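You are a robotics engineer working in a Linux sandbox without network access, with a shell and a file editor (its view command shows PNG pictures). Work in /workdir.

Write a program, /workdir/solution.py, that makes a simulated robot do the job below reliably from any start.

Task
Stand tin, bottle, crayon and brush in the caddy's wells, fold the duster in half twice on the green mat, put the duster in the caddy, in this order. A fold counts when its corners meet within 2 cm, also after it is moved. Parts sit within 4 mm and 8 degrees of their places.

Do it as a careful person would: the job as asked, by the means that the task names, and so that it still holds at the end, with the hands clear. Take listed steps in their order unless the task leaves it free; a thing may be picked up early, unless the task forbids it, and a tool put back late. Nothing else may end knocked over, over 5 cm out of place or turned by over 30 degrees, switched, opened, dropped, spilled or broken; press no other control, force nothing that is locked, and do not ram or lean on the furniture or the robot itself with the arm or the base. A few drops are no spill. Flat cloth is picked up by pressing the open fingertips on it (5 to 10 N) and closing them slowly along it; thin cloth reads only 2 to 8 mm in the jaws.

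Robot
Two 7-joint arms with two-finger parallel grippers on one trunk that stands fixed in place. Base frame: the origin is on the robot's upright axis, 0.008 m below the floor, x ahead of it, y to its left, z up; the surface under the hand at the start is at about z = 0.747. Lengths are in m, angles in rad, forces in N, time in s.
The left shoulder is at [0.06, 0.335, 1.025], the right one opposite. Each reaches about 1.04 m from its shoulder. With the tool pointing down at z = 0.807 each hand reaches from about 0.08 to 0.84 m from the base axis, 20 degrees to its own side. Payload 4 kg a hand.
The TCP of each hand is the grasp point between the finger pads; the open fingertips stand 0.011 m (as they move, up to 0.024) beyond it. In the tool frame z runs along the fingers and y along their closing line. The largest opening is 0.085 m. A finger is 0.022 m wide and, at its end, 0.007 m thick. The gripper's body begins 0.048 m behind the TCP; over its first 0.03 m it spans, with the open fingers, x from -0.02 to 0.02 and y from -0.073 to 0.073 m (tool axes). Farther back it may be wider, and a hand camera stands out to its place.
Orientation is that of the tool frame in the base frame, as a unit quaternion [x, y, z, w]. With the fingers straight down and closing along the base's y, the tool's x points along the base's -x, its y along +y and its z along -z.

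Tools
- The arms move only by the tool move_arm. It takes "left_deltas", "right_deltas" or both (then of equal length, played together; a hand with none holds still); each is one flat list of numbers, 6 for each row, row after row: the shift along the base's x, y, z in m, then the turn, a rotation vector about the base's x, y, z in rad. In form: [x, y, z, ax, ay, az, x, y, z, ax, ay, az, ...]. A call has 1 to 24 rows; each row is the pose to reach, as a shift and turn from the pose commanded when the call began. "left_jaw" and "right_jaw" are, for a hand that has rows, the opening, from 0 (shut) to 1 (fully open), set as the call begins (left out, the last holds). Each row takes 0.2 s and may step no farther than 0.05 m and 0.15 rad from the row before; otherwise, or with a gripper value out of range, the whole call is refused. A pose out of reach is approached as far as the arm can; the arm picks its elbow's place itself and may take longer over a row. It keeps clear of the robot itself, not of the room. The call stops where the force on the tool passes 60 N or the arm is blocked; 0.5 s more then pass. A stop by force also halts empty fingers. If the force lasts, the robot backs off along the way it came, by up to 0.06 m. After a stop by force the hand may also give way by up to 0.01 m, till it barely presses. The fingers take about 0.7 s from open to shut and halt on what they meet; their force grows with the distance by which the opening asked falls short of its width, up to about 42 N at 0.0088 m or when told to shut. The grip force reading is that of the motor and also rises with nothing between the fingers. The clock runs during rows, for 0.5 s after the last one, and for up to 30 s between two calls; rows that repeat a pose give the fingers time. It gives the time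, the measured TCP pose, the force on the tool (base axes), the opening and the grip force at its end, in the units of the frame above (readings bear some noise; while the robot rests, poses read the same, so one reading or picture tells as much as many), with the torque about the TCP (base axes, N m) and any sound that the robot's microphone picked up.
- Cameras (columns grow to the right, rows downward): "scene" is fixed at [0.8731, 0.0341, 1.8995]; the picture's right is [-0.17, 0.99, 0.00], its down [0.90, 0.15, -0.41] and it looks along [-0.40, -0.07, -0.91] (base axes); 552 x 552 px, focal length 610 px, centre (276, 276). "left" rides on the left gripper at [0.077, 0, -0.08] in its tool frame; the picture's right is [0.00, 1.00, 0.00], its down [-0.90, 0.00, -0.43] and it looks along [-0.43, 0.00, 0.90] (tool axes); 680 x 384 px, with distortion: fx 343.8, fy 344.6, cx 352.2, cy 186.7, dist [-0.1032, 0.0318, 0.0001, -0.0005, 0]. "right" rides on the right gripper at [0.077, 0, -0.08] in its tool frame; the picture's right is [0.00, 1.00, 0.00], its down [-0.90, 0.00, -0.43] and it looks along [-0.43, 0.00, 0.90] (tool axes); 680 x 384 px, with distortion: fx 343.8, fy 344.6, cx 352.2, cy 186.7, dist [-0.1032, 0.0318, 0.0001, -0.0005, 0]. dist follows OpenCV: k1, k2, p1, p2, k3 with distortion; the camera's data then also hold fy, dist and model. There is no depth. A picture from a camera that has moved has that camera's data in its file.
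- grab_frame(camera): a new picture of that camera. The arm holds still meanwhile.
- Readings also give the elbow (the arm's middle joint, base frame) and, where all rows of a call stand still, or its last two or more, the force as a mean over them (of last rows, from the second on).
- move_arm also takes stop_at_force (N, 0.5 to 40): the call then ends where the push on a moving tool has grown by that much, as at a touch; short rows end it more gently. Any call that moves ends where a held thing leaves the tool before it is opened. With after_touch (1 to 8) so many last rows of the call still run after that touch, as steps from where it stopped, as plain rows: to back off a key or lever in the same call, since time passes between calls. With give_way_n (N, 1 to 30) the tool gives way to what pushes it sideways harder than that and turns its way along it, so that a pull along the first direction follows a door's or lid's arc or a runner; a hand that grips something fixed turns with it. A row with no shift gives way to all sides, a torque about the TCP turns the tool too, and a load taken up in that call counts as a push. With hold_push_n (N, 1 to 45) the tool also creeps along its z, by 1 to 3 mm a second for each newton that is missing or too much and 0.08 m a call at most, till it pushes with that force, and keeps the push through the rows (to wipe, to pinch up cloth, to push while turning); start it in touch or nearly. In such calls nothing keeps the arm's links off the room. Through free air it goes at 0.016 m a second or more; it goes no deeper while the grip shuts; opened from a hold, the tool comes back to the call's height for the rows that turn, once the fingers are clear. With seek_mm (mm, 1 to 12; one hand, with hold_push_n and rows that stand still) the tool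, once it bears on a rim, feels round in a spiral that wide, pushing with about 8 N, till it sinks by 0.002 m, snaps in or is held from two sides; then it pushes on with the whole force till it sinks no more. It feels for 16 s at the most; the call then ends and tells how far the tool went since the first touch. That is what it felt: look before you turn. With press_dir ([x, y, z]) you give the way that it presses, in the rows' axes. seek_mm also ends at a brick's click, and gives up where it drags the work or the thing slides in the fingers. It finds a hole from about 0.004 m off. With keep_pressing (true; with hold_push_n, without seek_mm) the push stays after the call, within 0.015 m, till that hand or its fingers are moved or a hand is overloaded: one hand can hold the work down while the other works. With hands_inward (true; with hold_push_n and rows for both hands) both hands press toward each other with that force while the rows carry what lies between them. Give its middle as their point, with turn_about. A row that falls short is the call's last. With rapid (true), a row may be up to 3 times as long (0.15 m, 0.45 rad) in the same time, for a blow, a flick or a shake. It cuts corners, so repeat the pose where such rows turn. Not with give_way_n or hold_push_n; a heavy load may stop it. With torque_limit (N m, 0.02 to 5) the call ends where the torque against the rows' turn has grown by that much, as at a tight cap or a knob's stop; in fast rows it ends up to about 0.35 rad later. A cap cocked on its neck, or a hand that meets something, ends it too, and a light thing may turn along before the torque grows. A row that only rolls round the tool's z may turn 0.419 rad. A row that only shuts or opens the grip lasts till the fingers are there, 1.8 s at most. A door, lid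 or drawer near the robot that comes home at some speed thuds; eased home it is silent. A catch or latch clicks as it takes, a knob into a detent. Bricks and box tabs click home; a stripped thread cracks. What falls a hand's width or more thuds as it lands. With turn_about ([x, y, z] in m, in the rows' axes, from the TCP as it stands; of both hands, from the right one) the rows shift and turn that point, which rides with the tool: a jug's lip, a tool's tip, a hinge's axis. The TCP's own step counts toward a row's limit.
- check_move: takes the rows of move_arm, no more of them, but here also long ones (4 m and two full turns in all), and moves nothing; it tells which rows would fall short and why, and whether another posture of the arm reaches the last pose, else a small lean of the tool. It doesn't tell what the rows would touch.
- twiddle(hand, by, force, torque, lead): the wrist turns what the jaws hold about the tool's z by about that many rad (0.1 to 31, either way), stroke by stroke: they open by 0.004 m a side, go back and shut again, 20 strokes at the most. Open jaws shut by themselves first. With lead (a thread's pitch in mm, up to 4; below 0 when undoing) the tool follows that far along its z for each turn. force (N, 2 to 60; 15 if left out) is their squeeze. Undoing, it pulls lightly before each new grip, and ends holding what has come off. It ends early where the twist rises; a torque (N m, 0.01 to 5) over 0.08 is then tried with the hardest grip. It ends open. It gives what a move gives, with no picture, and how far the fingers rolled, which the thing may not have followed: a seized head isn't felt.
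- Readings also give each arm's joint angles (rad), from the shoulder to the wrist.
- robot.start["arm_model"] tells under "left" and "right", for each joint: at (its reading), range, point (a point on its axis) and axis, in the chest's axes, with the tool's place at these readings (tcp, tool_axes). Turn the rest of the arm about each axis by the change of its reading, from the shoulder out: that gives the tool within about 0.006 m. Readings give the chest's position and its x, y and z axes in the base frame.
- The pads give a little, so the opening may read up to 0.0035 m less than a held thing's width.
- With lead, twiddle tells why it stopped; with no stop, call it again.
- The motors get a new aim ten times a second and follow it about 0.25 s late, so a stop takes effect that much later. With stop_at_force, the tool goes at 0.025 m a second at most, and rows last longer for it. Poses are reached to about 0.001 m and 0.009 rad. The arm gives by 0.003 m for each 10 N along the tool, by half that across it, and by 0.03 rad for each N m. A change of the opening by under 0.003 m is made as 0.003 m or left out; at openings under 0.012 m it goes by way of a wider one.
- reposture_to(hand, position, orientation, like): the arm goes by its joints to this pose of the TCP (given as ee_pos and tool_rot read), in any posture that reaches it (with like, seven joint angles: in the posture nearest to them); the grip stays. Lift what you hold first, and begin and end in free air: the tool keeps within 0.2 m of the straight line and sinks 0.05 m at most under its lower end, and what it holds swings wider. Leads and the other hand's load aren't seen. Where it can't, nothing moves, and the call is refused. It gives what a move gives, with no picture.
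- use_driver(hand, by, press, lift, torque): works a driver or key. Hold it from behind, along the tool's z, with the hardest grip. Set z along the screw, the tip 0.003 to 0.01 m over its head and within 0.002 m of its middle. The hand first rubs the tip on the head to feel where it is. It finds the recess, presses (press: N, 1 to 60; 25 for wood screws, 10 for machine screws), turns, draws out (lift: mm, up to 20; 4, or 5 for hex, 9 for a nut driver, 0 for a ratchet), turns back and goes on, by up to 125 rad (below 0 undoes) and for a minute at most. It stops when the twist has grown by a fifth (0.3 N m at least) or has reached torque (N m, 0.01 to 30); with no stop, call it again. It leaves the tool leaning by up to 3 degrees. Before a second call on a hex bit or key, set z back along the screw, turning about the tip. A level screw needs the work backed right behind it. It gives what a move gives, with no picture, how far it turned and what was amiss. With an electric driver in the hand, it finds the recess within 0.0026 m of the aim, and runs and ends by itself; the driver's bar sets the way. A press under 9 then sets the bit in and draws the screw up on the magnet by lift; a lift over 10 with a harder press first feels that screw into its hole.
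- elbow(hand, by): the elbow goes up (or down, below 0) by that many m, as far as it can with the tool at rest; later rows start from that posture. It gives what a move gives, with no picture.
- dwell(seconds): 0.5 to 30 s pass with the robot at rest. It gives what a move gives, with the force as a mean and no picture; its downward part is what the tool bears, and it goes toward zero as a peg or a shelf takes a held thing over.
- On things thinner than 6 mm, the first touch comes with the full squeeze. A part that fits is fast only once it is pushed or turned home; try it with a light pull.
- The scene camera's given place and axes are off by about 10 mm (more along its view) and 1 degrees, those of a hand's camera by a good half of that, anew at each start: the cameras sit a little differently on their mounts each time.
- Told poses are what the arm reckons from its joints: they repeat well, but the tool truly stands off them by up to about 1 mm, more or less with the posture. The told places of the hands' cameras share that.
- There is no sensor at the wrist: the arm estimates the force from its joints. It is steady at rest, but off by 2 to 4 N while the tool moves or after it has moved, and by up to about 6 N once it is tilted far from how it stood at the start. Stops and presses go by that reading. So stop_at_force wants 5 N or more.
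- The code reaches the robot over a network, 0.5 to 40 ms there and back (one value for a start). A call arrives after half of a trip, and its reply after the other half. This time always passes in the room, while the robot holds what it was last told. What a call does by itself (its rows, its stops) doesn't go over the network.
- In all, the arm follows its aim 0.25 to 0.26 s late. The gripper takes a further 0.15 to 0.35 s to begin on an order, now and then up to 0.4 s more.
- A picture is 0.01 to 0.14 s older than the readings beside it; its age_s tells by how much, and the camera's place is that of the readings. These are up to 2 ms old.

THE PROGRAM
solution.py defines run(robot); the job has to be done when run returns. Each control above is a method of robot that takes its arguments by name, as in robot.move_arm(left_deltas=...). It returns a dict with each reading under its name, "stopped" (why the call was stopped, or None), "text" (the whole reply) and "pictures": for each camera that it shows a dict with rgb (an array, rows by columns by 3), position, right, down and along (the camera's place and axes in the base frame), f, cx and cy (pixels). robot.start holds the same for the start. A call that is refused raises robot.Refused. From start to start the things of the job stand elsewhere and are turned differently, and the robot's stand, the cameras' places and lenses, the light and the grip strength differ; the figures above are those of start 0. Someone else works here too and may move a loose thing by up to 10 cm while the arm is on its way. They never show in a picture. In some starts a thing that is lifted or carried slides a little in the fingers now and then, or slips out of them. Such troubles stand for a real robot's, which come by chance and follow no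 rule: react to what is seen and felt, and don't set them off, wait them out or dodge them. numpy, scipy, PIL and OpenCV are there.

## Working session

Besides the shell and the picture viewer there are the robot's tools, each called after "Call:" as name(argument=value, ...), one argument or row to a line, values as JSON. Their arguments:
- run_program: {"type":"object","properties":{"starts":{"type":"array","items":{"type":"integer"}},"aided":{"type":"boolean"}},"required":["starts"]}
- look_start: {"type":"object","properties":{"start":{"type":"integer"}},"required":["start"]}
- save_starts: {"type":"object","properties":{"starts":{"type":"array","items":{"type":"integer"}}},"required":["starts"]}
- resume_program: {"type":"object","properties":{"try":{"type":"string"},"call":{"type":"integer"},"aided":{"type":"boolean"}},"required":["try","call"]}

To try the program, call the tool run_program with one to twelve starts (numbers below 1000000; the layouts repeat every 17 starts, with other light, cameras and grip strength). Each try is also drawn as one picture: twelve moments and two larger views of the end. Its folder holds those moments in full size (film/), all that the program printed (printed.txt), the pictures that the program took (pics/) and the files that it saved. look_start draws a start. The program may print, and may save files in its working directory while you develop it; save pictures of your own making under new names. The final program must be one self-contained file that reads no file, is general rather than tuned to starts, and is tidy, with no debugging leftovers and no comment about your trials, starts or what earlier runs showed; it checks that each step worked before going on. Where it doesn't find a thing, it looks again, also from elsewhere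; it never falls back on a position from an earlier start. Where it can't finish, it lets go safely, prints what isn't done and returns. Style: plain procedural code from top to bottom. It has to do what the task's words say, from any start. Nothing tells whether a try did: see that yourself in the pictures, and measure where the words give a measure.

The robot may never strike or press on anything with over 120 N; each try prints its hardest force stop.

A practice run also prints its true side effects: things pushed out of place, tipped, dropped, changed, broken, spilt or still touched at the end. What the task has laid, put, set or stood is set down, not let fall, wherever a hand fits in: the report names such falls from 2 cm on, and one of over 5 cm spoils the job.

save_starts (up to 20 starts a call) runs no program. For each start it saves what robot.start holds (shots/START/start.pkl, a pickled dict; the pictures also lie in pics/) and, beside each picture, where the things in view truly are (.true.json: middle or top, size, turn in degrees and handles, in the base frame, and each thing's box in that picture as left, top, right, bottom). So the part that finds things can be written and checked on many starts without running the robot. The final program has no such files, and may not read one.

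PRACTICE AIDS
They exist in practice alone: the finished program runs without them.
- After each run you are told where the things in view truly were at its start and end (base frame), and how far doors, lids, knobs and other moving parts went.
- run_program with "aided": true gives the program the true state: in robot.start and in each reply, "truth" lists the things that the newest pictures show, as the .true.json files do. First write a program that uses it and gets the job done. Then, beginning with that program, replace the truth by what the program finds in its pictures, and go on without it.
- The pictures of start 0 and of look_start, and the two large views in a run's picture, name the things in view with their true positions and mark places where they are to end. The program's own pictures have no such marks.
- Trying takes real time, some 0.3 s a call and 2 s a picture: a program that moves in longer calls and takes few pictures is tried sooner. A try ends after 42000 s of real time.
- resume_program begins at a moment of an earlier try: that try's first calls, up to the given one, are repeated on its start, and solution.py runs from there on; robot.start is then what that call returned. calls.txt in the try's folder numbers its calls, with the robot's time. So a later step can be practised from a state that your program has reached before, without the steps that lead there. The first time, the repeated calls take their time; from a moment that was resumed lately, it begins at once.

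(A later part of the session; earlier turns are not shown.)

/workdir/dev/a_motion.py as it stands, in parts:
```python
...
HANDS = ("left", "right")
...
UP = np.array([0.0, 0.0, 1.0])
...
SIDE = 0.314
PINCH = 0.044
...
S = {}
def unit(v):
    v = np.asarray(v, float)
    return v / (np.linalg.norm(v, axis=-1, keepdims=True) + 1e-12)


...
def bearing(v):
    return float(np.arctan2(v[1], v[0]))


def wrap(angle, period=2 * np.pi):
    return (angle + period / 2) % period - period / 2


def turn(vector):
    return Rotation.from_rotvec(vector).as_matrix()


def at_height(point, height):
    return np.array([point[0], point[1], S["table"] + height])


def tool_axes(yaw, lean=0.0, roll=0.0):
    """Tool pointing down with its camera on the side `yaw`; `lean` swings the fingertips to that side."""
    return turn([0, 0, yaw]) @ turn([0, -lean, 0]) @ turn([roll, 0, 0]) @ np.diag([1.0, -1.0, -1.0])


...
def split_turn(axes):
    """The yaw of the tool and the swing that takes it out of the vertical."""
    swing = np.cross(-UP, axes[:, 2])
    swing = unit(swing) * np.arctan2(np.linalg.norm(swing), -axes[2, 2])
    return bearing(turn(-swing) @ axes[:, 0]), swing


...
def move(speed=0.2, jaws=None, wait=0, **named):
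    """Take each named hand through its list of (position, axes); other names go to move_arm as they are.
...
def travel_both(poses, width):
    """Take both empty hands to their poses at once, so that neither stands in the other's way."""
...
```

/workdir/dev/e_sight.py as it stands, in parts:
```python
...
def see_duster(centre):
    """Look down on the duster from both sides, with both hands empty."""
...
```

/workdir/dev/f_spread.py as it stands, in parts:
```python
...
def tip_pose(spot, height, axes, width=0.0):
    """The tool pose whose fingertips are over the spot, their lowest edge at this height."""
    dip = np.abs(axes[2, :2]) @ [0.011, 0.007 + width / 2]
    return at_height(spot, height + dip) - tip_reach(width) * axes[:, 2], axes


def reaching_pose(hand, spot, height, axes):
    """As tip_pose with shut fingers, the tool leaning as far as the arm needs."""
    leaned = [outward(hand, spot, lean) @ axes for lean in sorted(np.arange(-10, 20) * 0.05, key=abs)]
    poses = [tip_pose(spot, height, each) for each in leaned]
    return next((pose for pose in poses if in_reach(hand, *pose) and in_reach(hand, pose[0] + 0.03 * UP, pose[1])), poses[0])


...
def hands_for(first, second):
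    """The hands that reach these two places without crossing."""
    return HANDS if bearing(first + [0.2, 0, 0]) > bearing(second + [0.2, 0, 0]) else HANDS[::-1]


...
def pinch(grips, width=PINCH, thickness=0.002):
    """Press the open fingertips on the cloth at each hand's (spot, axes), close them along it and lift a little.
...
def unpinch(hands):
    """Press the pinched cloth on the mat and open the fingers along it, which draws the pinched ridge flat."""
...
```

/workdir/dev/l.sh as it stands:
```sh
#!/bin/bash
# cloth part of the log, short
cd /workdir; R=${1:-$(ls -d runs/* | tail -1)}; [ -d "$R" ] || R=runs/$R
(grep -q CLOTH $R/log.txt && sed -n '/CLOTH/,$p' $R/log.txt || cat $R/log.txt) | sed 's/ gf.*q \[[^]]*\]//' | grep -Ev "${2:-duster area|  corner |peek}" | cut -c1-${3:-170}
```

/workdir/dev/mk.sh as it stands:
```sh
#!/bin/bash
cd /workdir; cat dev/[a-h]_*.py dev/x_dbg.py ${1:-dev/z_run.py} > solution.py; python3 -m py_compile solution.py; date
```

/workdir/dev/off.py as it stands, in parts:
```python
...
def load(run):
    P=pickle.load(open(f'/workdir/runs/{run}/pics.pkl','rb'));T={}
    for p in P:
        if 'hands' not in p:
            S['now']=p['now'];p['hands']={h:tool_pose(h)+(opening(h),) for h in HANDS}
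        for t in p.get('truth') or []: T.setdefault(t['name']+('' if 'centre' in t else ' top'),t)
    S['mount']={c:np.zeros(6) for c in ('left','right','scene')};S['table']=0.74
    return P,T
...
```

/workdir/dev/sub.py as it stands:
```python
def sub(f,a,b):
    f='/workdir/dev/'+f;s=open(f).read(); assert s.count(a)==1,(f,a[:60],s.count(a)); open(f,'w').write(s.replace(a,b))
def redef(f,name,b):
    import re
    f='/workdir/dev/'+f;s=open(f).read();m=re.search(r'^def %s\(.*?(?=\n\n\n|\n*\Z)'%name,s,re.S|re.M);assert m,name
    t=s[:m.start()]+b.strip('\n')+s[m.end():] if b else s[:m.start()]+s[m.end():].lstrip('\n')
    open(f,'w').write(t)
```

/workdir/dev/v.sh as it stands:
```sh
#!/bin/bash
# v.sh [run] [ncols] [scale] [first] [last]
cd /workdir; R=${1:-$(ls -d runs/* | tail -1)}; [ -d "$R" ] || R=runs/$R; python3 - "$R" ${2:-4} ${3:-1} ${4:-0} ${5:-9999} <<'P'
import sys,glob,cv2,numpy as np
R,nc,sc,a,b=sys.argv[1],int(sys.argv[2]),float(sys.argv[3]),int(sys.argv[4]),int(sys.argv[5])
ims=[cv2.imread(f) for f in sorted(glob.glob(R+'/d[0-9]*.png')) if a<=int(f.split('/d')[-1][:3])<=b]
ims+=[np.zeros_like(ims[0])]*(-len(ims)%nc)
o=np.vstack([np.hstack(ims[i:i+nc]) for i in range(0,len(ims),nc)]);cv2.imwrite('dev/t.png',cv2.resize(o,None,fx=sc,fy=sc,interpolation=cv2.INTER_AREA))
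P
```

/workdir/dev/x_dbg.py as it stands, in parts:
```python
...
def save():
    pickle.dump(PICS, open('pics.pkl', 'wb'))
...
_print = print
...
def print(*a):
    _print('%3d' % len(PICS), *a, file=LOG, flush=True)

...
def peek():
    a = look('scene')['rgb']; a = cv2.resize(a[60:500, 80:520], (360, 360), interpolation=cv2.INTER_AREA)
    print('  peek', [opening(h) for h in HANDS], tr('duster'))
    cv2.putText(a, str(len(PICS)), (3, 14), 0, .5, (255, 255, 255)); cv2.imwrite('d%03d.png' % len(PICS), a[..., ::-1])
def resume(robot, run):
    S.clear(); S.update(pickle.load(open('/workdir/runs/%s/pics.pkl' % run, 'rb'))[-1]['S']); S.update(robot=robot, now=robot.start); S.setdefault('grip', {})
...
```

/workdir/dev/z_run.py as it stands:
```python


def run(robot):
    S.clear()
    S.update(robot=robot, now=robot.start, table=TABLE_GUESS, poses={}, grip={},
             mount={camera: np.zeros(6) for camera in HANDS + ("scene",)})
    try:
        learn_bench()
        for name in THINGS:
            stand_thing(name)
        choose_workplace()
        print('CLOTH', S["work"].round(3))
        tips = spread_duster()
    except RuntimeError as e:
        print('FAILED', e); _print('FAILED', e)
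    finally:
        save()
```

View /workdir/dev/t.png

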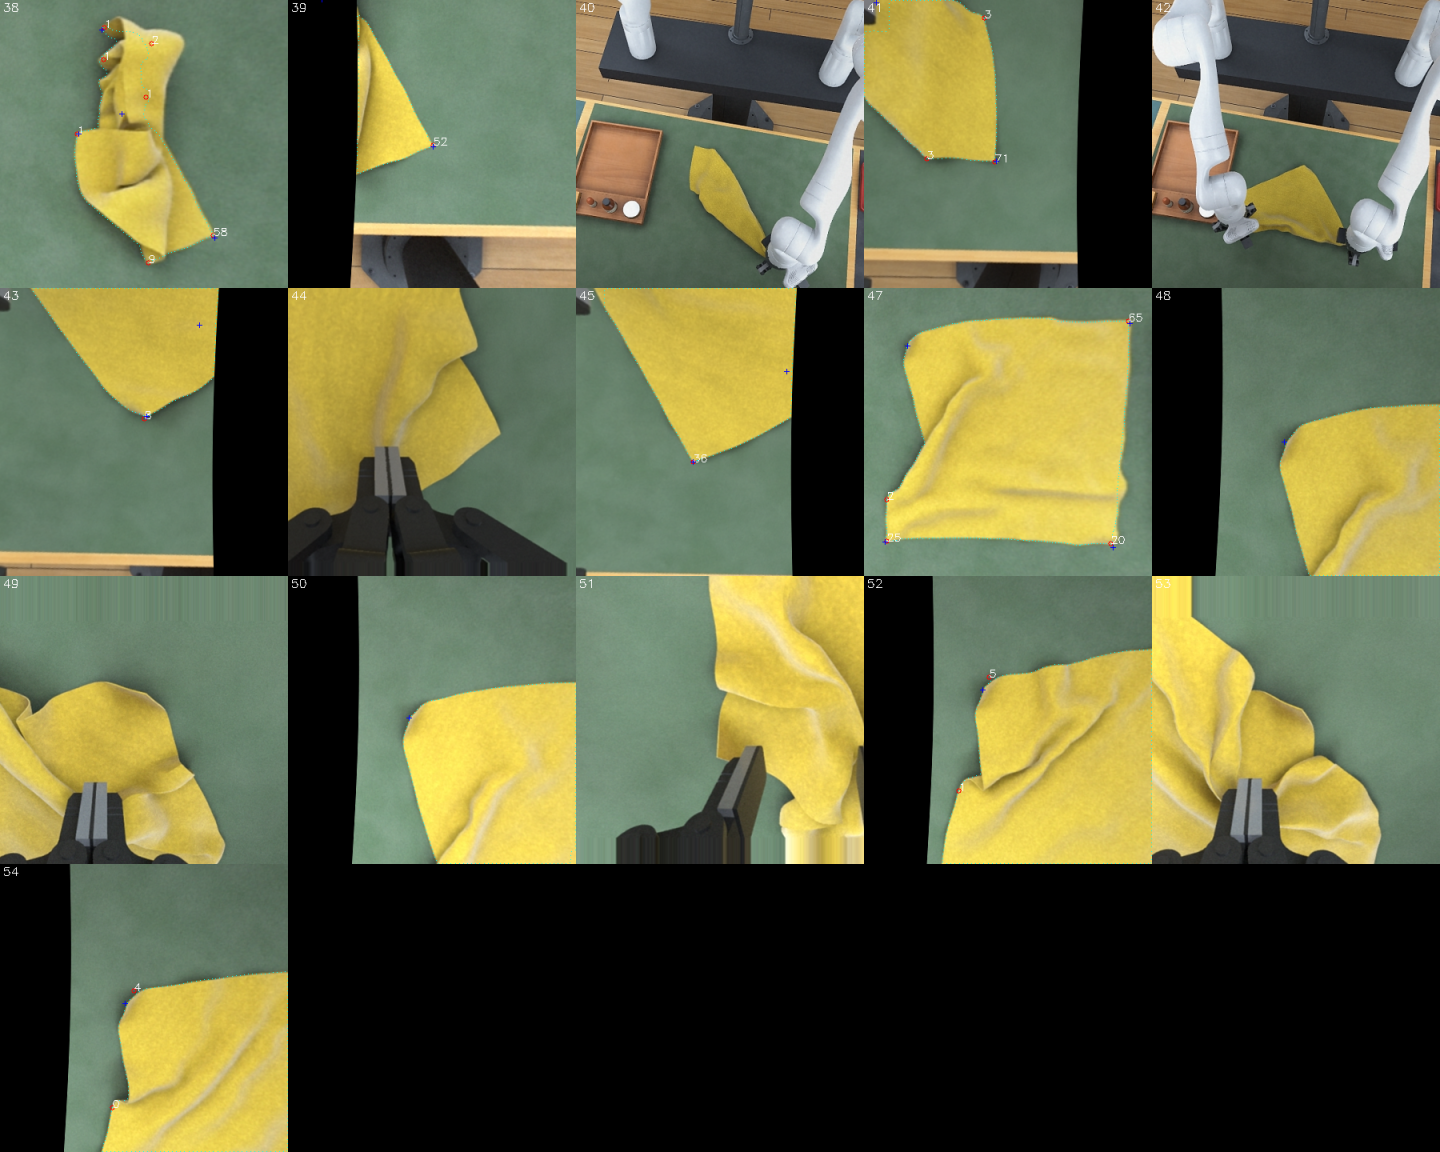

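```bash
cd /workdir && ls shots/0 shots/0/pics; python3 - <<'P'
import json,glob,numpy as np,cv2
ims=[]
for s in range(17):
    t=json.load(open(glob.glob(f'shots/{s}/pics/*scene.true.json')[0]))
    t=t if isinstance(t,list) else t.get('things',t)
    for x in t:
        if x['name']=='duster':
            print(s,{k:v for k,v in x.items() if k not in('name',)})
            b=x['box'] if 'box' in x else None
            break
    im=cv2.imread(glob.glob(f'shots/{s}/pics/*scene.png')[0])
    c=((b[0]+b[2])/2,(b[1]+b[3])/2)
    a=cv2.resize(cv2.getRectSubPix(im,(200,200),c),(300,300),interpolation=cv2.INTER_CUBIC);cv2.putText(a,str(s),(3,14),0,.5,(255,255,255));ims.append(a)
ims+=[ims[0]*0]
cv2.imwrite('dev/m0.png',np.vstack([np.hstack(ims[i:i+6]) for i in range(0,18,6)]))
P
```

```text
shots/0:
pics
start.pkl

shots/0/pics:
000_left.json
000_left.png
000_left.true.json
000_right.json
000_right.png
000_right.true.json
000_scene.json
000_scene.png
000_scene.true.json
0 {'centre': [0.513, 0.213, 0.764], 'corners': [[0.362, 0.199, 0.759], [0.391, 0.116, 0.748], [0.615, 0.186, 0.775], [0.633, 0.247, 0.749]], 'top_z': 0.802, 'own_corners': [[0.633, 0.247, 0.749], [0.535, 0.224, 0.748], [0.391, 0.116, 0.748], [0.512, 0.274, 0.748]], 'lies_open': 0.25, 'box': [359, 287, 437, 425]}
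1 {'centre': [0.501, 0.246, 0.767], 'corners': [[0.383, 0.228, 0.777], [0.428, 0.105, 0.748], [0.604, 0.267, 0.763], [0.6, 0.312, 0.75]], 'top_z': 0.806, 'own_corners': [[0.6, 0.312, 0.75], [0.522, 0.251, 0.748], [0.428, 0.105, 0.748], [0.507, 0.301, 0.75]], 'lies_open': 0.25, 'box': [341, 157, 481, 235]}
2 {'centre': [0.52, 0.252, 0.756], 'corners': [[0.368, 0.249, 0.748], [0.391, 0.161, 0.738], [0.626, 0.23, 0.766], [0.632, 0.278, 0.738]], 'top_z': 0.799, 'own_corners': [[0.632, 0.278, 0.738], [0.528, 0.262, 0.738], [0.391, 0.161, 0.738], [0.537, 0.309, 0.74]], 'lies_open': 0.26, 'box': [394, 162, 504, 325]}
3 {'centre': [0.537, 0.18, 0.754], 'corners': [[0.443, 0.213, 0.783], [0.451, 0.102, 0.735], [0.631, 0.154, 0.761], [0.644, 0.217, 0.735]], 'top_z': 0.791, 'own_corners': [[0.644, 0.217, 0.735], [0.554, 0.187, 0.735], [0.489, 0.108, 0.739], [0.551, 0.218, 0.745]], 'lies_open': 0.2, 'box': [145, 362, 223, 439]}
4 {'centre': [0.47, 0.297, 0.762], 'corners': [[0.348, 0.329, 0.782], [0.363, 0.205, 0.744], [0.574, 0.263, 0.75], [0.595, 0.311, 0.747]], 'top_z': 0.806, 'own_corners': [[0.595, 0.311, 0.747], [0.495, 0.295, 0.744], [0.363, 0.205, 0.744], [0.486, 0.342, 0.744]], 'lies_open': 0.25, 'box': [73, 192, 155, 304]}
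5 {'centre': [0.574, 0.148, 0.753], 'corners': [[0.458, 0.175, 0.764], [0.468, 0.046, 0.736], [0.685, 0.128, 0.74], [0.695, 0.167, 0.739]], 'top_z': 0.787, 'own_corners': [[0.695, 0.167, 0.739], [0.602, 0.155, 0.736], [0.468, 0.046, 0.736], [0.599, 0.199, 0.736]], 'lies_open': 0.25, 'box': [332, 322, 437, 446]}
6 {'centre': [0.602, 0.101, 0.765], 'corners': [[0.496, 0.142, 0.767], [0.485, 0.022, 0.758], [0.7, 0.08, 0.76], [0.708, 0.139, 0.747]], 'top_z': 0.804, 'own_corners': [[0.708, 0.139, 0.747], [0.63, 0.099, 0.745], [0.484, 0.029, 0.745], [0.631, 0.167, 0.745]], 'lies_open': 0.24, 'box': [351, 192, 481, 298]}
7 {'centre': [0.603, 0.074, 0.752], 'corners': [[0.456, 0.07, 0.755], [0.505, -0.026, 0.734], [0.73, 0.086, 0.762], [0.723, 0.096, 0.734]], 'top_z': 0.794, 'own_corners': [[0.723, 0.096, 0.734], [0.628, 0.071, 0.734], [0.505, -0.026, 0.734], [0.583, 0.154, 0.734]], 'lies_open': 0.25, 'box': [342, 326, 413, 455]}
8 {'centre': [0.57, 0.241, 0.765], 'corners': [[0.444, 0.164, 0.746], [0.515, 0.105, 0.746], [0.682, 0.257, 0.776], [0.655, 0.319, 0.747]], 'top_z': 0.808, 'own_corners': [[0.655, 0.319, 0.747], [0.579, 0.268, 0.746], [0.515, 0.105, 0.746], [0.53, 0.306, 0.746]], 'lies_open': 0.26, 'box': [227, 354, 343, 513]}
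9 {'centre': [0.494, 0.223, 0.75], 'corners': [[0.359, 0.153, 0.751], [0.417, 0.109, 0.735], [0.597, 0.289, 0.748], [0.59, 0.293, 0.735]], 'top_z': 0.79, 'own_corners': [[0.59, 0.293, 0.735], [0.486, 0.231, 0.735], [0.417, 0.109, 0.735], [0.555, 0.178, 0.735]], 'lies_open': 0.26, 'box': [305, 146, 424, 212]}
10 {'centre': [0.505, 0.291, 0.766], 'corners': [[0.366, 0.312, 0.77], [0.404, 0.207, 0.748], [0.605, 0.256, 0.761], [0.625, 0.296, 0.749]], 'top_z': 0.805, 'own_corners': [[0.625, 0.296, 0.749], [0.527, 0.296, 0.748], [0.404, 0.207, 0.748], [0.499, 0.366, 0.748]], 'lies_open': 0.24, 'box': [238, 374, 358, 462]}
11 {'centre': [0.468, 0.251, 0.762], 'corners': [[0.325, 0.218, 0.765], [0.387, 0.123, 0.744], [0.588, 0.301, 0.761], [0.587, 0.304, 0.746]], 'top_z': 0.809, 'own_corners': [[0.587, 0.304, 0.746], [0.49, 0.256, 0.744], [0.387, 0.123, 0.744], [0.452, 0.325, 0.744]], 'lies_open': 0.28, 'box': [363, 238, 459, 371]}
12 {'centre': [0.473, 0.398, 0.765], 'corners': [[0.333, 0.364, 0.757], [0.38, 0.27, 0.744], [0.584, 0.449, 0.77], [0.573, 0.458, 0.744]], 'top_z': 0.811, 'own_corners': [[0.573, 0.458, 0.744], [0.492, 0.406, 0.744], [0.38, 0.27, 0.744], [0.473, 0.454, 0.744]], 'lies_open': 0.27, 'box': [398, 159, 552, 280]}
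13 {'centre': [0.546, 0.145, 0.752], 'corners': [[0.434, 0.181, 0.739], [0.415, 0.086, 0.744], [0.635, 0.107, 0.733], [0.671, 0.151, 0.734]], 'top_z': 0.795, 'own_corners': [[0.671, 0.151, 0.734], [0.571, 0.143, 0.732], [0.419, 0.109, 0.732], [0.585, 0.189, 0.737]], 'lies_open': 0.24, 'box': [324, 349, 410, 474]}
14 {'centre': [0.573, 0.192, 0.755], 'corners': [[0.425, 0.168, 0.741], [0.451, 0.108, 0.736], [0.682, 0.173, 0.739], [0.699, 0.209, 0.737]], 'top_z': 0.797, 'own_corners': [[0.699, 0.209, 0.737], [0.6, 0.187, 0.736], [0.451, 0.108, 0.736], [0.581, 0.237, 0.773]], 'lies_open': 0.19, 'box': [345, 299, 394, 422]}
15 {'centre': [0.596, 0.168, 0.759], 'corners': [[0.447, 0.153, 0.742], [0.72, 0.118, 0.762], [0.713, 0.137, 0.742], [0.461, 0.231, 0.757]], 'top_z': 0.807, 'own_corners': [[0.713, 0.137, 0.742], [0.615, 0.157, 0.742], [0.447, 0.153, 0.742], [0.62, 0.241, 0.742]], 'lies_open': 0.27, 'box': [395, 161, 482, 287]}
16 {'centre': [0.457, 0.343, 0.768], 'corners': [[0.335, 0.338, 0.787], [0.397, 0.232, 0.748], [0.583, 0.358, 0.751], [0.452, 0.401, 0.774]], 'top_z': 0.805, 'own_corners': [[0.583, 0.358, 0.751], [0.483, 0.352, 0.747], [0.397, 0.232, 0.748], [0.466, 0.396, 0.775]], 'lies_open': 0.24, 'box': [49, 328, 166, 442]}
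```

View /workdir/dev/m0.png

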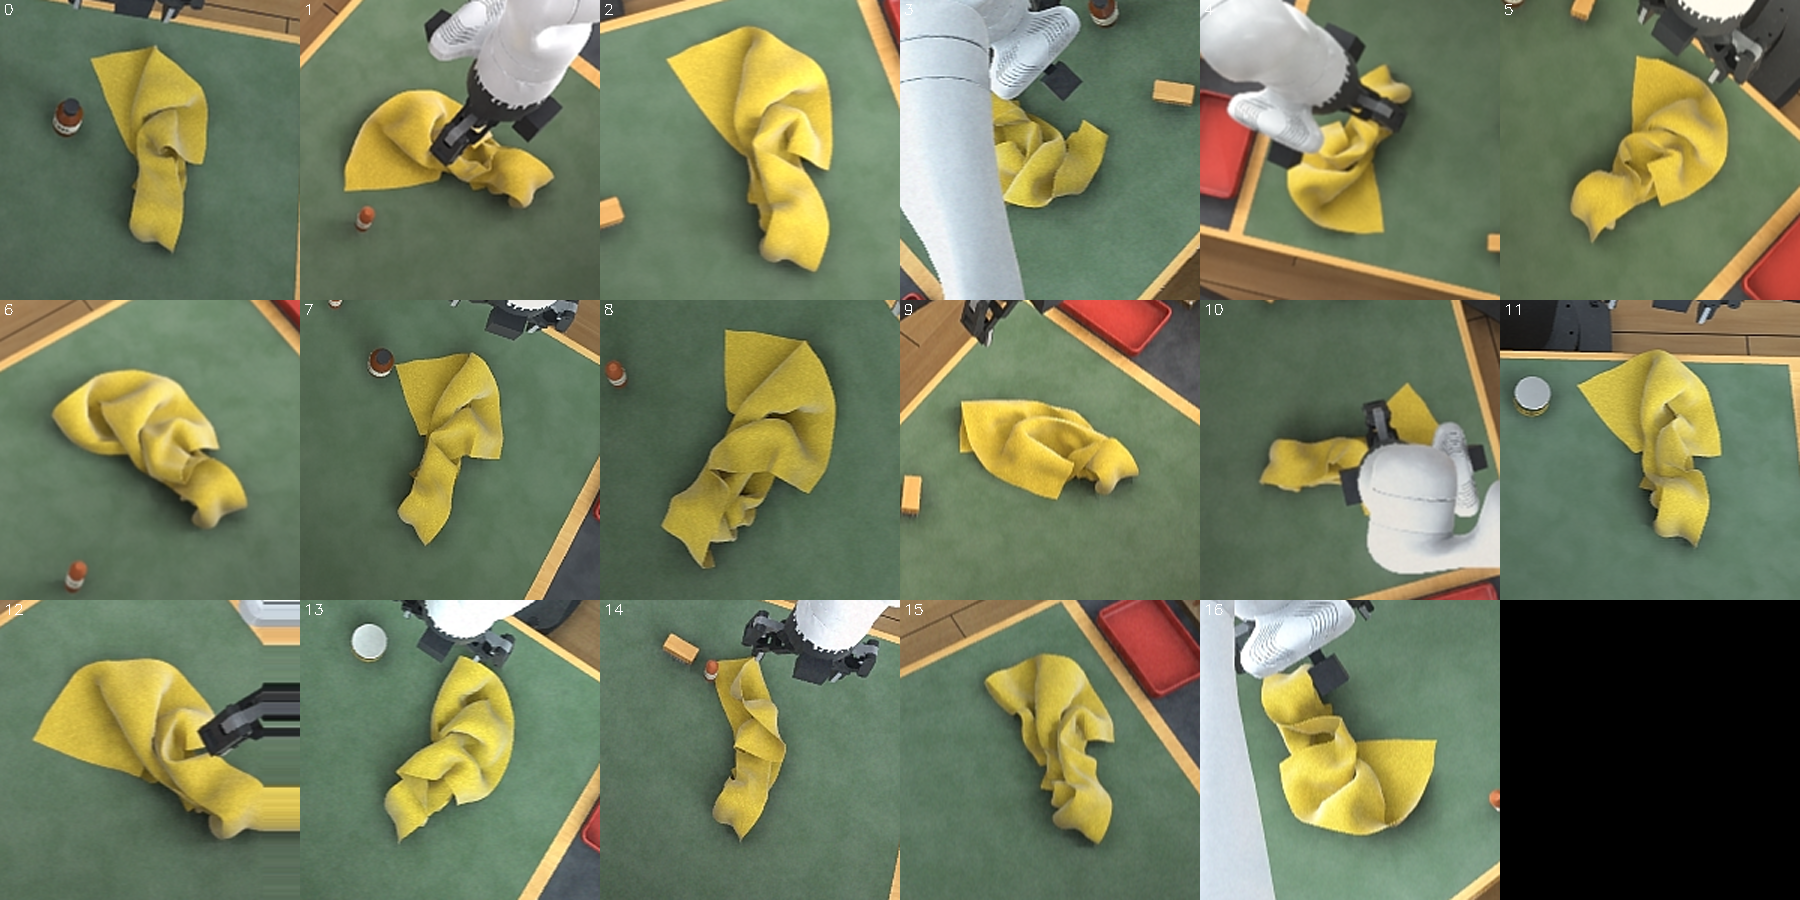

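```bash
cd /workdir; for s in 3 9 12; do echo == $s; dev/l.sh 025_start$s | head -40; done; dev/l.sh 025_start0 'xxx' 220 | head -50
```

```text
== 3
 36 CLOTH [ 0.521  0.083 -0.022]
 38 ROUND 0 202.2 [False, False, False, False]
 39    pinched {'left': (array([0.498, 0.216]), 0.0032)}
 41    pinched {'right': (array([0.557, 0.039]), 0.0024)}
 41   !stop 251.9 left [0.3514, 0.2505, 1.016] F [0.3, 0.3, 0.0] w 0.0 ['stopped in row 23 (left hand): the held thing left the tool; the commanded pose is now the measur
 41   !stop 251.9 right [0.3451, -0.0766, 1.0157] F [-0.3, 1.0, 0.7] w 0.0024 ['stopped in row 23 (left hand): the held thing left the tool; the commanded pose is now the
 45 ROUND 1 267.5 [False, False, False, False]
 46    pinched {'left': (array([ 0.324, -0.055]), 0.0048)}
 52 ROUND 2 319.5 [False, False, False, False]
 52 FAILED the duster would not open
== 9
 62 CLOTH [0.536 0.096 0.24 ]
 64 ROUND 0 282.6 [False, True, False, False]
 65    pinched {'left': (array([0.387, 0.159]), 0.0024)}
 67   !short [0.577 0.039 0.772] 337.9 right [0.5747, 0.0359, 0.7648] F [0.2, 0.4, -1.1] w 0.002 
 67    pinched {'right': (array([0.575, 0.036]), 0.002)}
 69    pinched {'right': (array([0.569, 0.08 ]), 0.002)}
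 71 ROUND 1 397.1 [False, False, True, False]
 72    pinched {'left': (array([ 0.594, -0.068]), 0.0024)}
 74    pinched {'right': (array([0.458, 0.045]), 0.0029)}
 76    untuck 0 [0.56  0.041 0.736] 0.015
 78    untuck 1 [0.504 0.06  0.736] 0.056
 78    pinched {'right': (array([0.601, 0.072]), 0.002)}
 78   !short [0.748 0.089 0.763] 505.6 right [0.6686, 0.0789, 0.7927] F [-1.9, -0.3, -0.1] w 0.002 ['right hand out of reach, approached as far as the arm can: row 14 (ro
 78   !short [0.668 0.079 0.843] 510.0 right [0.6661, 0.0775, 0.8338] F [0.7, 0.5, -0.8] w 0.0299 ['right hand out of reach, approached as far as the arm can: row 3 (row 
 80    untuck 2 [0.437 0.066 0.736] 0.06
 82    pinched {'right': (array([0.479, 0.074]), 0.0029)}
 84 ROUND 2 575.5 [False, False, True, False]
 84 FAILED the duster would not open
== 12
 36 CLOTH [0.492 0.267 0.127]
 38 ROUND 0 202.2 [False, False, True, False]
 39    pinched {'left': (array([0.385, 0.303]), 0.002)}
 41    pinched {'right': (array([0.525, 0.156]), 0.002)}
 43    pinched {'right': (array([0.439, 0.273]), 0.002)}
 43   !short [0.355 0.375 0.829] 308.1 left [0.3519, 0.3831, 0.8305] F [0.0, -1.5, -1.8] w 0.03 
 43   !short [0.383 0.134 0.83 ] 308.1 right [0.3834, 0.1203, 0.8277] F [-0.7, 0.0, -1.7] w 0.0296 
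 45 ROUND 1 313.5 [True, False, True, True]
 46    untuck 0 [0.324 0.371 0.744] 0.015
 48    untuck 1 [0.309 0.384 0.744] 0.015
 48    pinched {'left': (array([0.354, 0.35 ]), 0.002)}
 50    untuck 2 [0.264 0.401 0.744] 0.015
 52 FAILED a corner would not open
 36 CLOTH [ 0.52   0.033 -0.022]
 38       corner [0.394 0.117] r 0.59 [86.1  0.2  1.5  2.6] [0.18 0.09] d 3
 38       corner [0.363 0.193] r 0.09 [100.8   1.1   0.8  10.7] [0.09 0.03] d 82
 38   duster area 0.0212 [0.513, 0.213, 0.764] [[0.633, 0.247, 0.749], [0.535, 0.224, 0.748], [0.391, 0.116, 0.748], [0.512, 0.274, 0.748]] 0.25
 38 ROUND 0 196.3 [False, True, True, False]
 39       corner [0.392 0.116] r 0.53 [84.3  0.3  2.3  2.3] [0.16 0.08] d 1
 39   duster area 0.0060 [0.513, 0.213, 0.764] [[0.633, 0.247, 0.749], [0.535, 0.224, 0.748], [0.391, 0.116, 0.748], [0.512, 0.274, 0.748]] 0.25
 39    pinched {'left': (array([0.403, 0.146]), 0.0021)}
 40   peek [0.0021, 0.0848] [0.562, 0.051, 0.758] [[0.398, -0.084, 0.752], [0.552, 0.033, 0.748], [0.724, 0.211, 0.777], [0.577, 0.039, 0.748]] 0.39
 41       corner [ 0.397 -0.082] r 0.72 [86.7  0.2  1.9  1.5] [0.13 0.07] d 4
 41   duster area 0.0165 [0.562, 0.051, 0.758] [[0.398, -0.084, 0.752], [0.552, 0.033, 0.748], [0.723, 0.211, 0.777], [0.577, 0.039, 0.748]] 0.39
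 41    pinched {'right': (array([ 0.478, -0.066]), 0.0017)}
 42   peek [0.0021, 0.0017] [0.595, 0.009, 0.752] [[0.622, -0.188, 0.781], [0.448, 0.032, 0.748], [0.663, 0.221, 0.776], [0.537, -0.02, 0.748]] 0.54
 43       corner [0.446 0.034] r 0.09 [116.2   0.7   3.    3.9] [0.08 0.05] d 3
 43   duster area 0.0153 [0.594, 0.01, 0.752] [[0.625, -0.188, 0.769], [0.448, 0.032, 0.748], [0.662, 0.221, 0.776], [0.537, -0.02, 0.748]] 0.55
 43    untuck 0 [0.454 0.038 0.748] 0.016
 45       corner [0.424 0.064] r 0.36 [100.5   0.2   2.    1.6] [0.11 0.19] d 0
 45   duster area 0.0224 [0.586, 0.012, 0.751] [[0.585, -0.188, 0.775], [0.424, 0.064, 0.748], [0.662, 0.221, 0.776], [0.512, -0.027, 0.748]] 0.61
 45    pinched {'right': (array([0.454, 0.053]), 0.0021)}
 47       corner [ 0.369 -0.115] r 0.21 [104.3   0.4   1.5   3.8] [0.31 0.31] d 6
 47       corner [ 0.668 -0.138] r 0.66 [90.6  0.4  2.   2.4] [0.12 0.31] d 4
 47       corner [0.372 0.187] r 0.25 [85.2  0.4  0.7  6.4] [0.31 0.06] d 4
 47   duster area 0.0852 [0.515, 0.022, 0.751] [[0.665, -0.14, 0.751], [0.364, -0.118, 0.748], [0.371, 0.189, 0.751], [0.634, 0.159, 0.765]] 0.87
 47 ROUND 1 323.6 [True, True, True, False]
 48   duster area 0.0228 [0.515, 0.022, 0.751] [[0.665, -0.14, 0.751], [0.364, -0.118, 0.748], [0.371, 0.189, 0.751], [0.634, 0.159, 0.765]] 0.87
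 48    untuck 0 [0.643 0.145 0.748] 0.022
 50   duster area 0.0261 [0.52, 0.025, 0.75] [[0.677, -0.134, 0.751], [0.364, -0.118, 0.748], [0.372, 0.189, 0.751], [0.644, 0.167, 0.766]] 0.9
 50    untuck 1 [0.65  0.157 0.748] 0.021
 50    pinched {'left': (array([0.604, 0.114]), 0.0021)}
 52   duster area 0.0348 [0.56, 0.059, 0.75] [[0.715, -0.1, 0.751], [0.404, -0.083, 0.748], [0.416, 0.228, 0.751], [0.679, 0.181, 0.766]] 0.9
 52    untuck 2 [0.682 0.173 0.748] 0.019
 54   duster area 0.0271 [0.56, 0.06, 0.75] [[0.715, -0.1, 0.75], [0.404, -0.083, 0.748], [0.415, 0.227, 0.752], [0.686, 0.191, 0.766]] 0.91
 54 FAILED a corner would not open
```

```bash
cd /workdir && cp dev/f_spread.py dev/old_f_spread.txt && python3 - <<'P'
import sys; sys.path.insert(0,'dev')
from sub import sub, redef
redef('f_spread.py','lay_out','''
def lean_apart(spots):
    """How far two hands that grip at these spots lean away from each other."""
    return float(np.clip(2 * (0.22 - np.linalg.norm(spots[0] - spots[1])), 0, 0.3)) if len(spots) > 1 else 0.0


def lay_out(grips, spin, end, direction, length, roll=0.0, floor=0.0):
    """Lift the pinched cloth till this length of it hangs, turn it by `spin`, and draw it down along `direction`.

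    The middle of the grips comes down at `end`, with the fingertips pointing back by `roll`. Tells whether they held."""
    spots = [spot for spot, _ in grips.values()]
    middle, lean = np.mean(spots, 0), lean_apart(spots)
    run, top = length + 0.08, length + 0.025

    def pose(hand, centre, height, turned=1.0, rolled=0.0):
        spot, axes = grips[hand]
        axes = turn(rolled * roll * np.cross(UP, direction)) @ tool_axes(split_turn(axes)[0] + turned * spin, -lean)
        return reaching_pose(hand, centre + turn(turned * spin * UP) @ (spot - middle), floor + height, axes)

    start = end - run * direction
    lifts = [(middle + part * (start - middle), (0.8 + 0.2 * min(1, 3 * part)) * top, part) for part in np.linspace(0, 1, 5)]
    drops = [(start + gone * direction, height, 1.0, rolled) for gone, height, rolled in (
        (0.02, length + 0.005, 0), (0.08, length - 0.02, 0), (0.08 + 0.5 * length, 0.5 * length, 0.5), (run - 0.015, 0.024, 0.9), (run, 0.009, 1))]
    for path, speed, wait in ((lifts, 0.14, 4), (drops, 0.1, 1)):
        move(speed=speed, wait=wait, **{hand: [pose(hand, *step) for step in path] for hand in grips})
        if S["now"]["stopped"] or not all(map(holds_cloth, grips)):
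            return False
        if path is lifts and S.get('peeks'): peek()  # DBG
    return True
''')
P
cat > dev/y2.py <<'P'


def take_line(first, second, width=PINCH, thickness=0.002):
    lean = lean_apart([first, second])
    grips = {hand: (spot, tool_axes(bearing(spot - (first + second) / 2), -lean)) for hand, spot in zip(hands_for(first, second), (first, second))}
    travel_both({hand: tip_pose(spot, 0.11, axes) for hand, (spot, axes) in grips.items()}, width)
    return grips if pinch(grips, width, thickness) else None

def relay(first, second, length):
    out = np.cross(unit(second - first), UP)
    grips = take_line(first - 0.026 * out, second - 0.026 * out)
    if not grips: raise RuntimeError('no grip')
    spin = wrap(S["work"][2] + np.pi / 2 - bearing(grips["left"][0] - grips["right"][0]))
    direction = turn(spin * UP) @ out
    print('spin', spin, direction)
    ok = lay_out(grips, spin, at_height(S["work"], 0) + (SIDE / 2 - 0.03) * direction, direction, length)
    unpinch(HANDS)

def run(robot):
    resume(robot, '025_start0'); S['peeks'] = True
    try:
        s = see_duster(np.array([0.5, 0.2, 0]))
        c = max(s["corners"], key=lambda c: c["rating"])
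        k = int(np.argmax(c["lengths"]))
        a, b = c["tip"] + 0.025 * c["sides"][k], c["tip"] + 0.10 * c["sides"][k]
        relay(*((a, b) if k == 0 else (b, a)), 0.35)
        s = see_duster(at_height(S["work"], 0))
    except RuntimeError as e:
        print('FAILED', e); _print('FAILED', e)
    finally:
        save()
P
dev/mk.sh dev/y2.py; for s in 0 3 9 12; do awk 'NR<=2' runs/025_start$s/calls.txt | cut -c1-150; done; grep -nE " (189|190|191)\.[0-9]" runs/025_start0/calls.txt | cut -c1-120
```

```text
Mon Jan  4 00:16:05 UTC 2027
1 5.4 s move_arm
2 6.7 s move_arm
1 5.4 s move_arm
2 6.7 s move_arm
1 5.4 s move_arm
2 6.7 s move_arm
1 5.4 s move_arm
2 6.7 s move_arm
107:107 190.2 s move_arm
108:108 190.9 s move_arm
```

```bash
cd /workdir && sed -n 104,118p runs/025_start0/calls.txt; grep -n grab_frame runs/025_start12/calls.txt | sed -n 35,38p;  grep -n grab_frame runs/025_start3/calls.txt | sed -n 35,38p;  grep -n grab_frame runs/025_start9/calls.txt | sed -n 61,64p; grep -n grab_frame runs/025_start0/calls.txt | sed -n 46,47p
```

```text
104 184.5 s move_arm
105 187.1 s move_arm
106 188.8 s move_arm
107 190.2 s move_arm
108 190.9 s move_arm
109 193.0 s move_arm
110 193.1 s grab_frame
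111 196.3 s move_arm
112 196.3 s grab_frame
113 196.3 s grab_frame
114 200.8 s move_arm
115 203.1 s move_arm
116 203.1 s grab_frame
117 208.5 s move_arm
118 209.4 s move_arm
105:105 189.7 s grab_frame
112:112 198.8 s grab_frame
114:114 202.2 s grab_frame
115:115 202.3 s grab_frame
101:101 188.7 s grab_frame
108:108 199.0 s grab_frame
110:110 202.2 s grab_frame
111:111 202.3 s grab_frame
169:169 268.8 s grab_frame
176:176 279.0 s grab_frame
178:178 282.6 s grab_frame
179:179 282.6 s grab_frame
177:177 323.7 s grab_frame
178:178 323.7 s grab_frame
```

Call:
resume_program(
  try="025_start0",
  call=110,
  aided=true,
)

```text
start 0: the program ran to its end; ended at 258 s after 23 calls; force stops 0; side effects: none; picture: runs/026_start0/film.png
truly, at the start (base frame, m): caddy middle [0.52, -0.303, 0.76], turned -90.0 degrees; wax tin middle [0.63, -0.096, 0.762], turned 56.0 degrees; oil bottle middle [0.489, 0.094, 0.787], turned 161.0 degrees; filler crayon middle [0.357, -0.073, 0.78], turned -85.0 degrees; buffing brush middle [0.454, -0.053, 0.764], turned -118.0 degrees; duster middle [0.513, 0.213, 0.764], its own corners [[0.633, 0.247, 0.749], [0.535, 0.224, 0.748], [0.391, 0.116, 0.748], [0.512, 0.274, 0.748]], 25% lying open; green mat top [0.649, -0.023, 0.747], turned 89.0 degrees; caddy top [0.487, -0.303, 0.752], turned 90.0 degrees; short divider middle [0.572, -0.536, 0.763], turned -91.0 degrees
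truly, at the end (base frame, m): caddy middle [0.52, -0.303, 0.76], turned -90.0 degrees; wax tin middle [0.634, -0.222, 0.774], turned 44.0 degrees; oil bottle middle [0.635, -0.284, 0.799], turned 164.0 degrees; filler crayon middle [0.635, -0.336, 0.792], turned 171.0 degrees; buffing brush middle [0.635, -0.391, 0.776], turned -179.0 degrees; duster middle [0.464, 0.083, 0.767], its own corners [[0.541, 0.126, 0.748], [0.447, 0.103, 0.748], [0.49, -0.032, 0.767], [0.41, 0.115, 0.748]], 21% lying open; green mat top [0.649, -0.023, 0.747], turned 89.0 degrees; caddy top [0.487, -0.303, 0.752], turned 90.0 degrees
```

```bash
cd /workdir && dev/l.sh "" "  corner " 260; dev/v.sh "" 4 1; tail -12 runs/026_start0/moves.txt
```

```text
  2   duster area 0.0213 [0.513, 0.213, 0.764] [[0.633, 0.247, 0.749], [0.535, 0.224, 0.748], [0.391, 0.116, 0.748], [0.512, 0.274, 0.748]] 0.25
  2    pinched {'right': (array([0.405, 0.152]), 0.0021), 'left': (array([0.471, 0.187]), 0.0021)}
  2 spin 1.0656475296447105 [ 0.99976203 -0.02181489  0.        ]
  3   peek [0.0021, 0.0017] [0.218, 0.087, 1.059] [[0.28, 0.127, 0.976], [0.192, 0.129, 0.91], [0.216, -0.024, 1.132], [0.17, 0.133, 1.054]] 0.13
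  3   !short [0.553 0.077 0.873] 229.3 left [0.4732, 0.0786, 0.9486] F [2.7, 3.0, 1.2] w 0.0021 ['right hand out of reach, approached as far as the arm can: row 18 (row 18: joint 6, 7 at its end (1 is at the shoulder); short by 0.007 m and 0.0 rad)']
  3   !short [ 0.551 -0.012  0.873] 229.3 right [0.4652, -0.0104, 0.9522] F [-1.1, -0.4, 0.8] w 0.0017 ['right hand out of reach, approached as far as the arm can: row 18 (row 18: joint 6, 7 at its end (1 is at the shoulder); short by 0.007 m and 0.0 rad)']
  3   !short [0.473 0.079 0.778] 231.2 left [0.4733, 0.0788, 0.8823] F [3.2, 1.8, 0.4] w 0.0021 ['right hand out of reach, approached as far as the arm can: row 7 (row 7: joint 7 at its end (1 is at the shoulder); short by 0.008 m and 0.017 rad)']
  3   !short [ 0.465 -0.01   0.778] 231.2 right [0.4654, -0.0117, 0.8933] F [-0.4, 0.3, 2.0] w 0.0017 ['right hand out of reach, approached as far as the arm can: row 7 (row 7: joint 7 at its end (1 is at the shoulder); short by 0.008 m and 0.017 rad)']
  3   !reposture 253.4 right [0.5165, -0.107, 1.1368] F [-0.2, -0.9, 0.0] w 0.0296 
  5   duster area 0.0188 [0.464, 0.083, 0.767] [[0.541, 0.126, 0.748], [0.447, 0.103, 0.748], [0.49, -0.032, 0.767], [0.41, 0.115, 0.748]] 0.21
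2 224.9 right [0.2161, -0.0052, 1.1494] [-0.1, 0.7, -2.1, 1.6, 0.7, 1.6, 2.8] [-0.3, -0.3, -0.1] 0.0017
3 229.3 left [0.4732, 0.0786, 0.9486] [0.2, 0.4, -0.2, 1.7, -0.2, 0.9, -1.8] [2.7, 3.0, 1.2] 0.0021
3 229.3 right [0.4652, -0.0104, 0.9522] [0.1, 1.6, -2.3, 1.6, 1.6, 2.0, 3.1] [-1.1, -0.4, 0.8] 0.0017
3 231.2 left [0.4733, 0.0788, 0.8823] [0.2, 0.5, -0.2, 1.8, -0.3, 0.8, -1.8] [3.2, 1.8, 0.4] 0.0021
3 231.2 right [0.4654, -0.0117, 0.8933] [-0.0, 1.6, -2.2, 1.7, 1.6, 1.9, 3.1] [-0.4, 0.3, 2.0] 0.0017
3 233.4 left [0.4731, 0.0786, 0.8823] [0.2, 0.5, -0.2, 1.8, -0.3, 0.8, -1.8] [3.0, 2.2, 0.9] 0.03
3 233.4 right [0.4654, -0.0116, 0.8934] [-0.0, 1.6, -2.2, 1.7, 1.6, 1.9, 3.1] [-0.4, 0.3, 2.2] 0.0296
3 234.5 left [0.4737, 0.087, 0.9315] [0.2, 0.5, -0.2, 1.7, -0.2, 0.9, -1.8] [3.3, 1.3, -0.1] 0.03
3 234.5 right [0.4647, -0.0201, 0.9421] [-0.0, 1.5, -2.2, 1.6, 1.5, 1.9, 3.1] [-0.7, -0.2, -0.1] 0.0296
3 238.1 left [0.2988, 0.5604, 1.0666] [-0.6, 0.1, 0.1, 1.7, -0.0, 1.4, 0.8] [1.2, 0.7, -0.7] 0.0853
3 254.3 right [0.5169, -0.1076, 1.0974] [0.4, 0.5, -0.0, 1.1, 0.0, 1.6, -2.0] [-0.5, 0.5, 1.2] 0.0848
3 257.9 left [0.5231, 0.1726, 1.0978] [0.5, 0.4, 0.3, 1.2, -0.1, 1.6, -1.8] [1.6, 2.8, 0.4] 0.0853
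```

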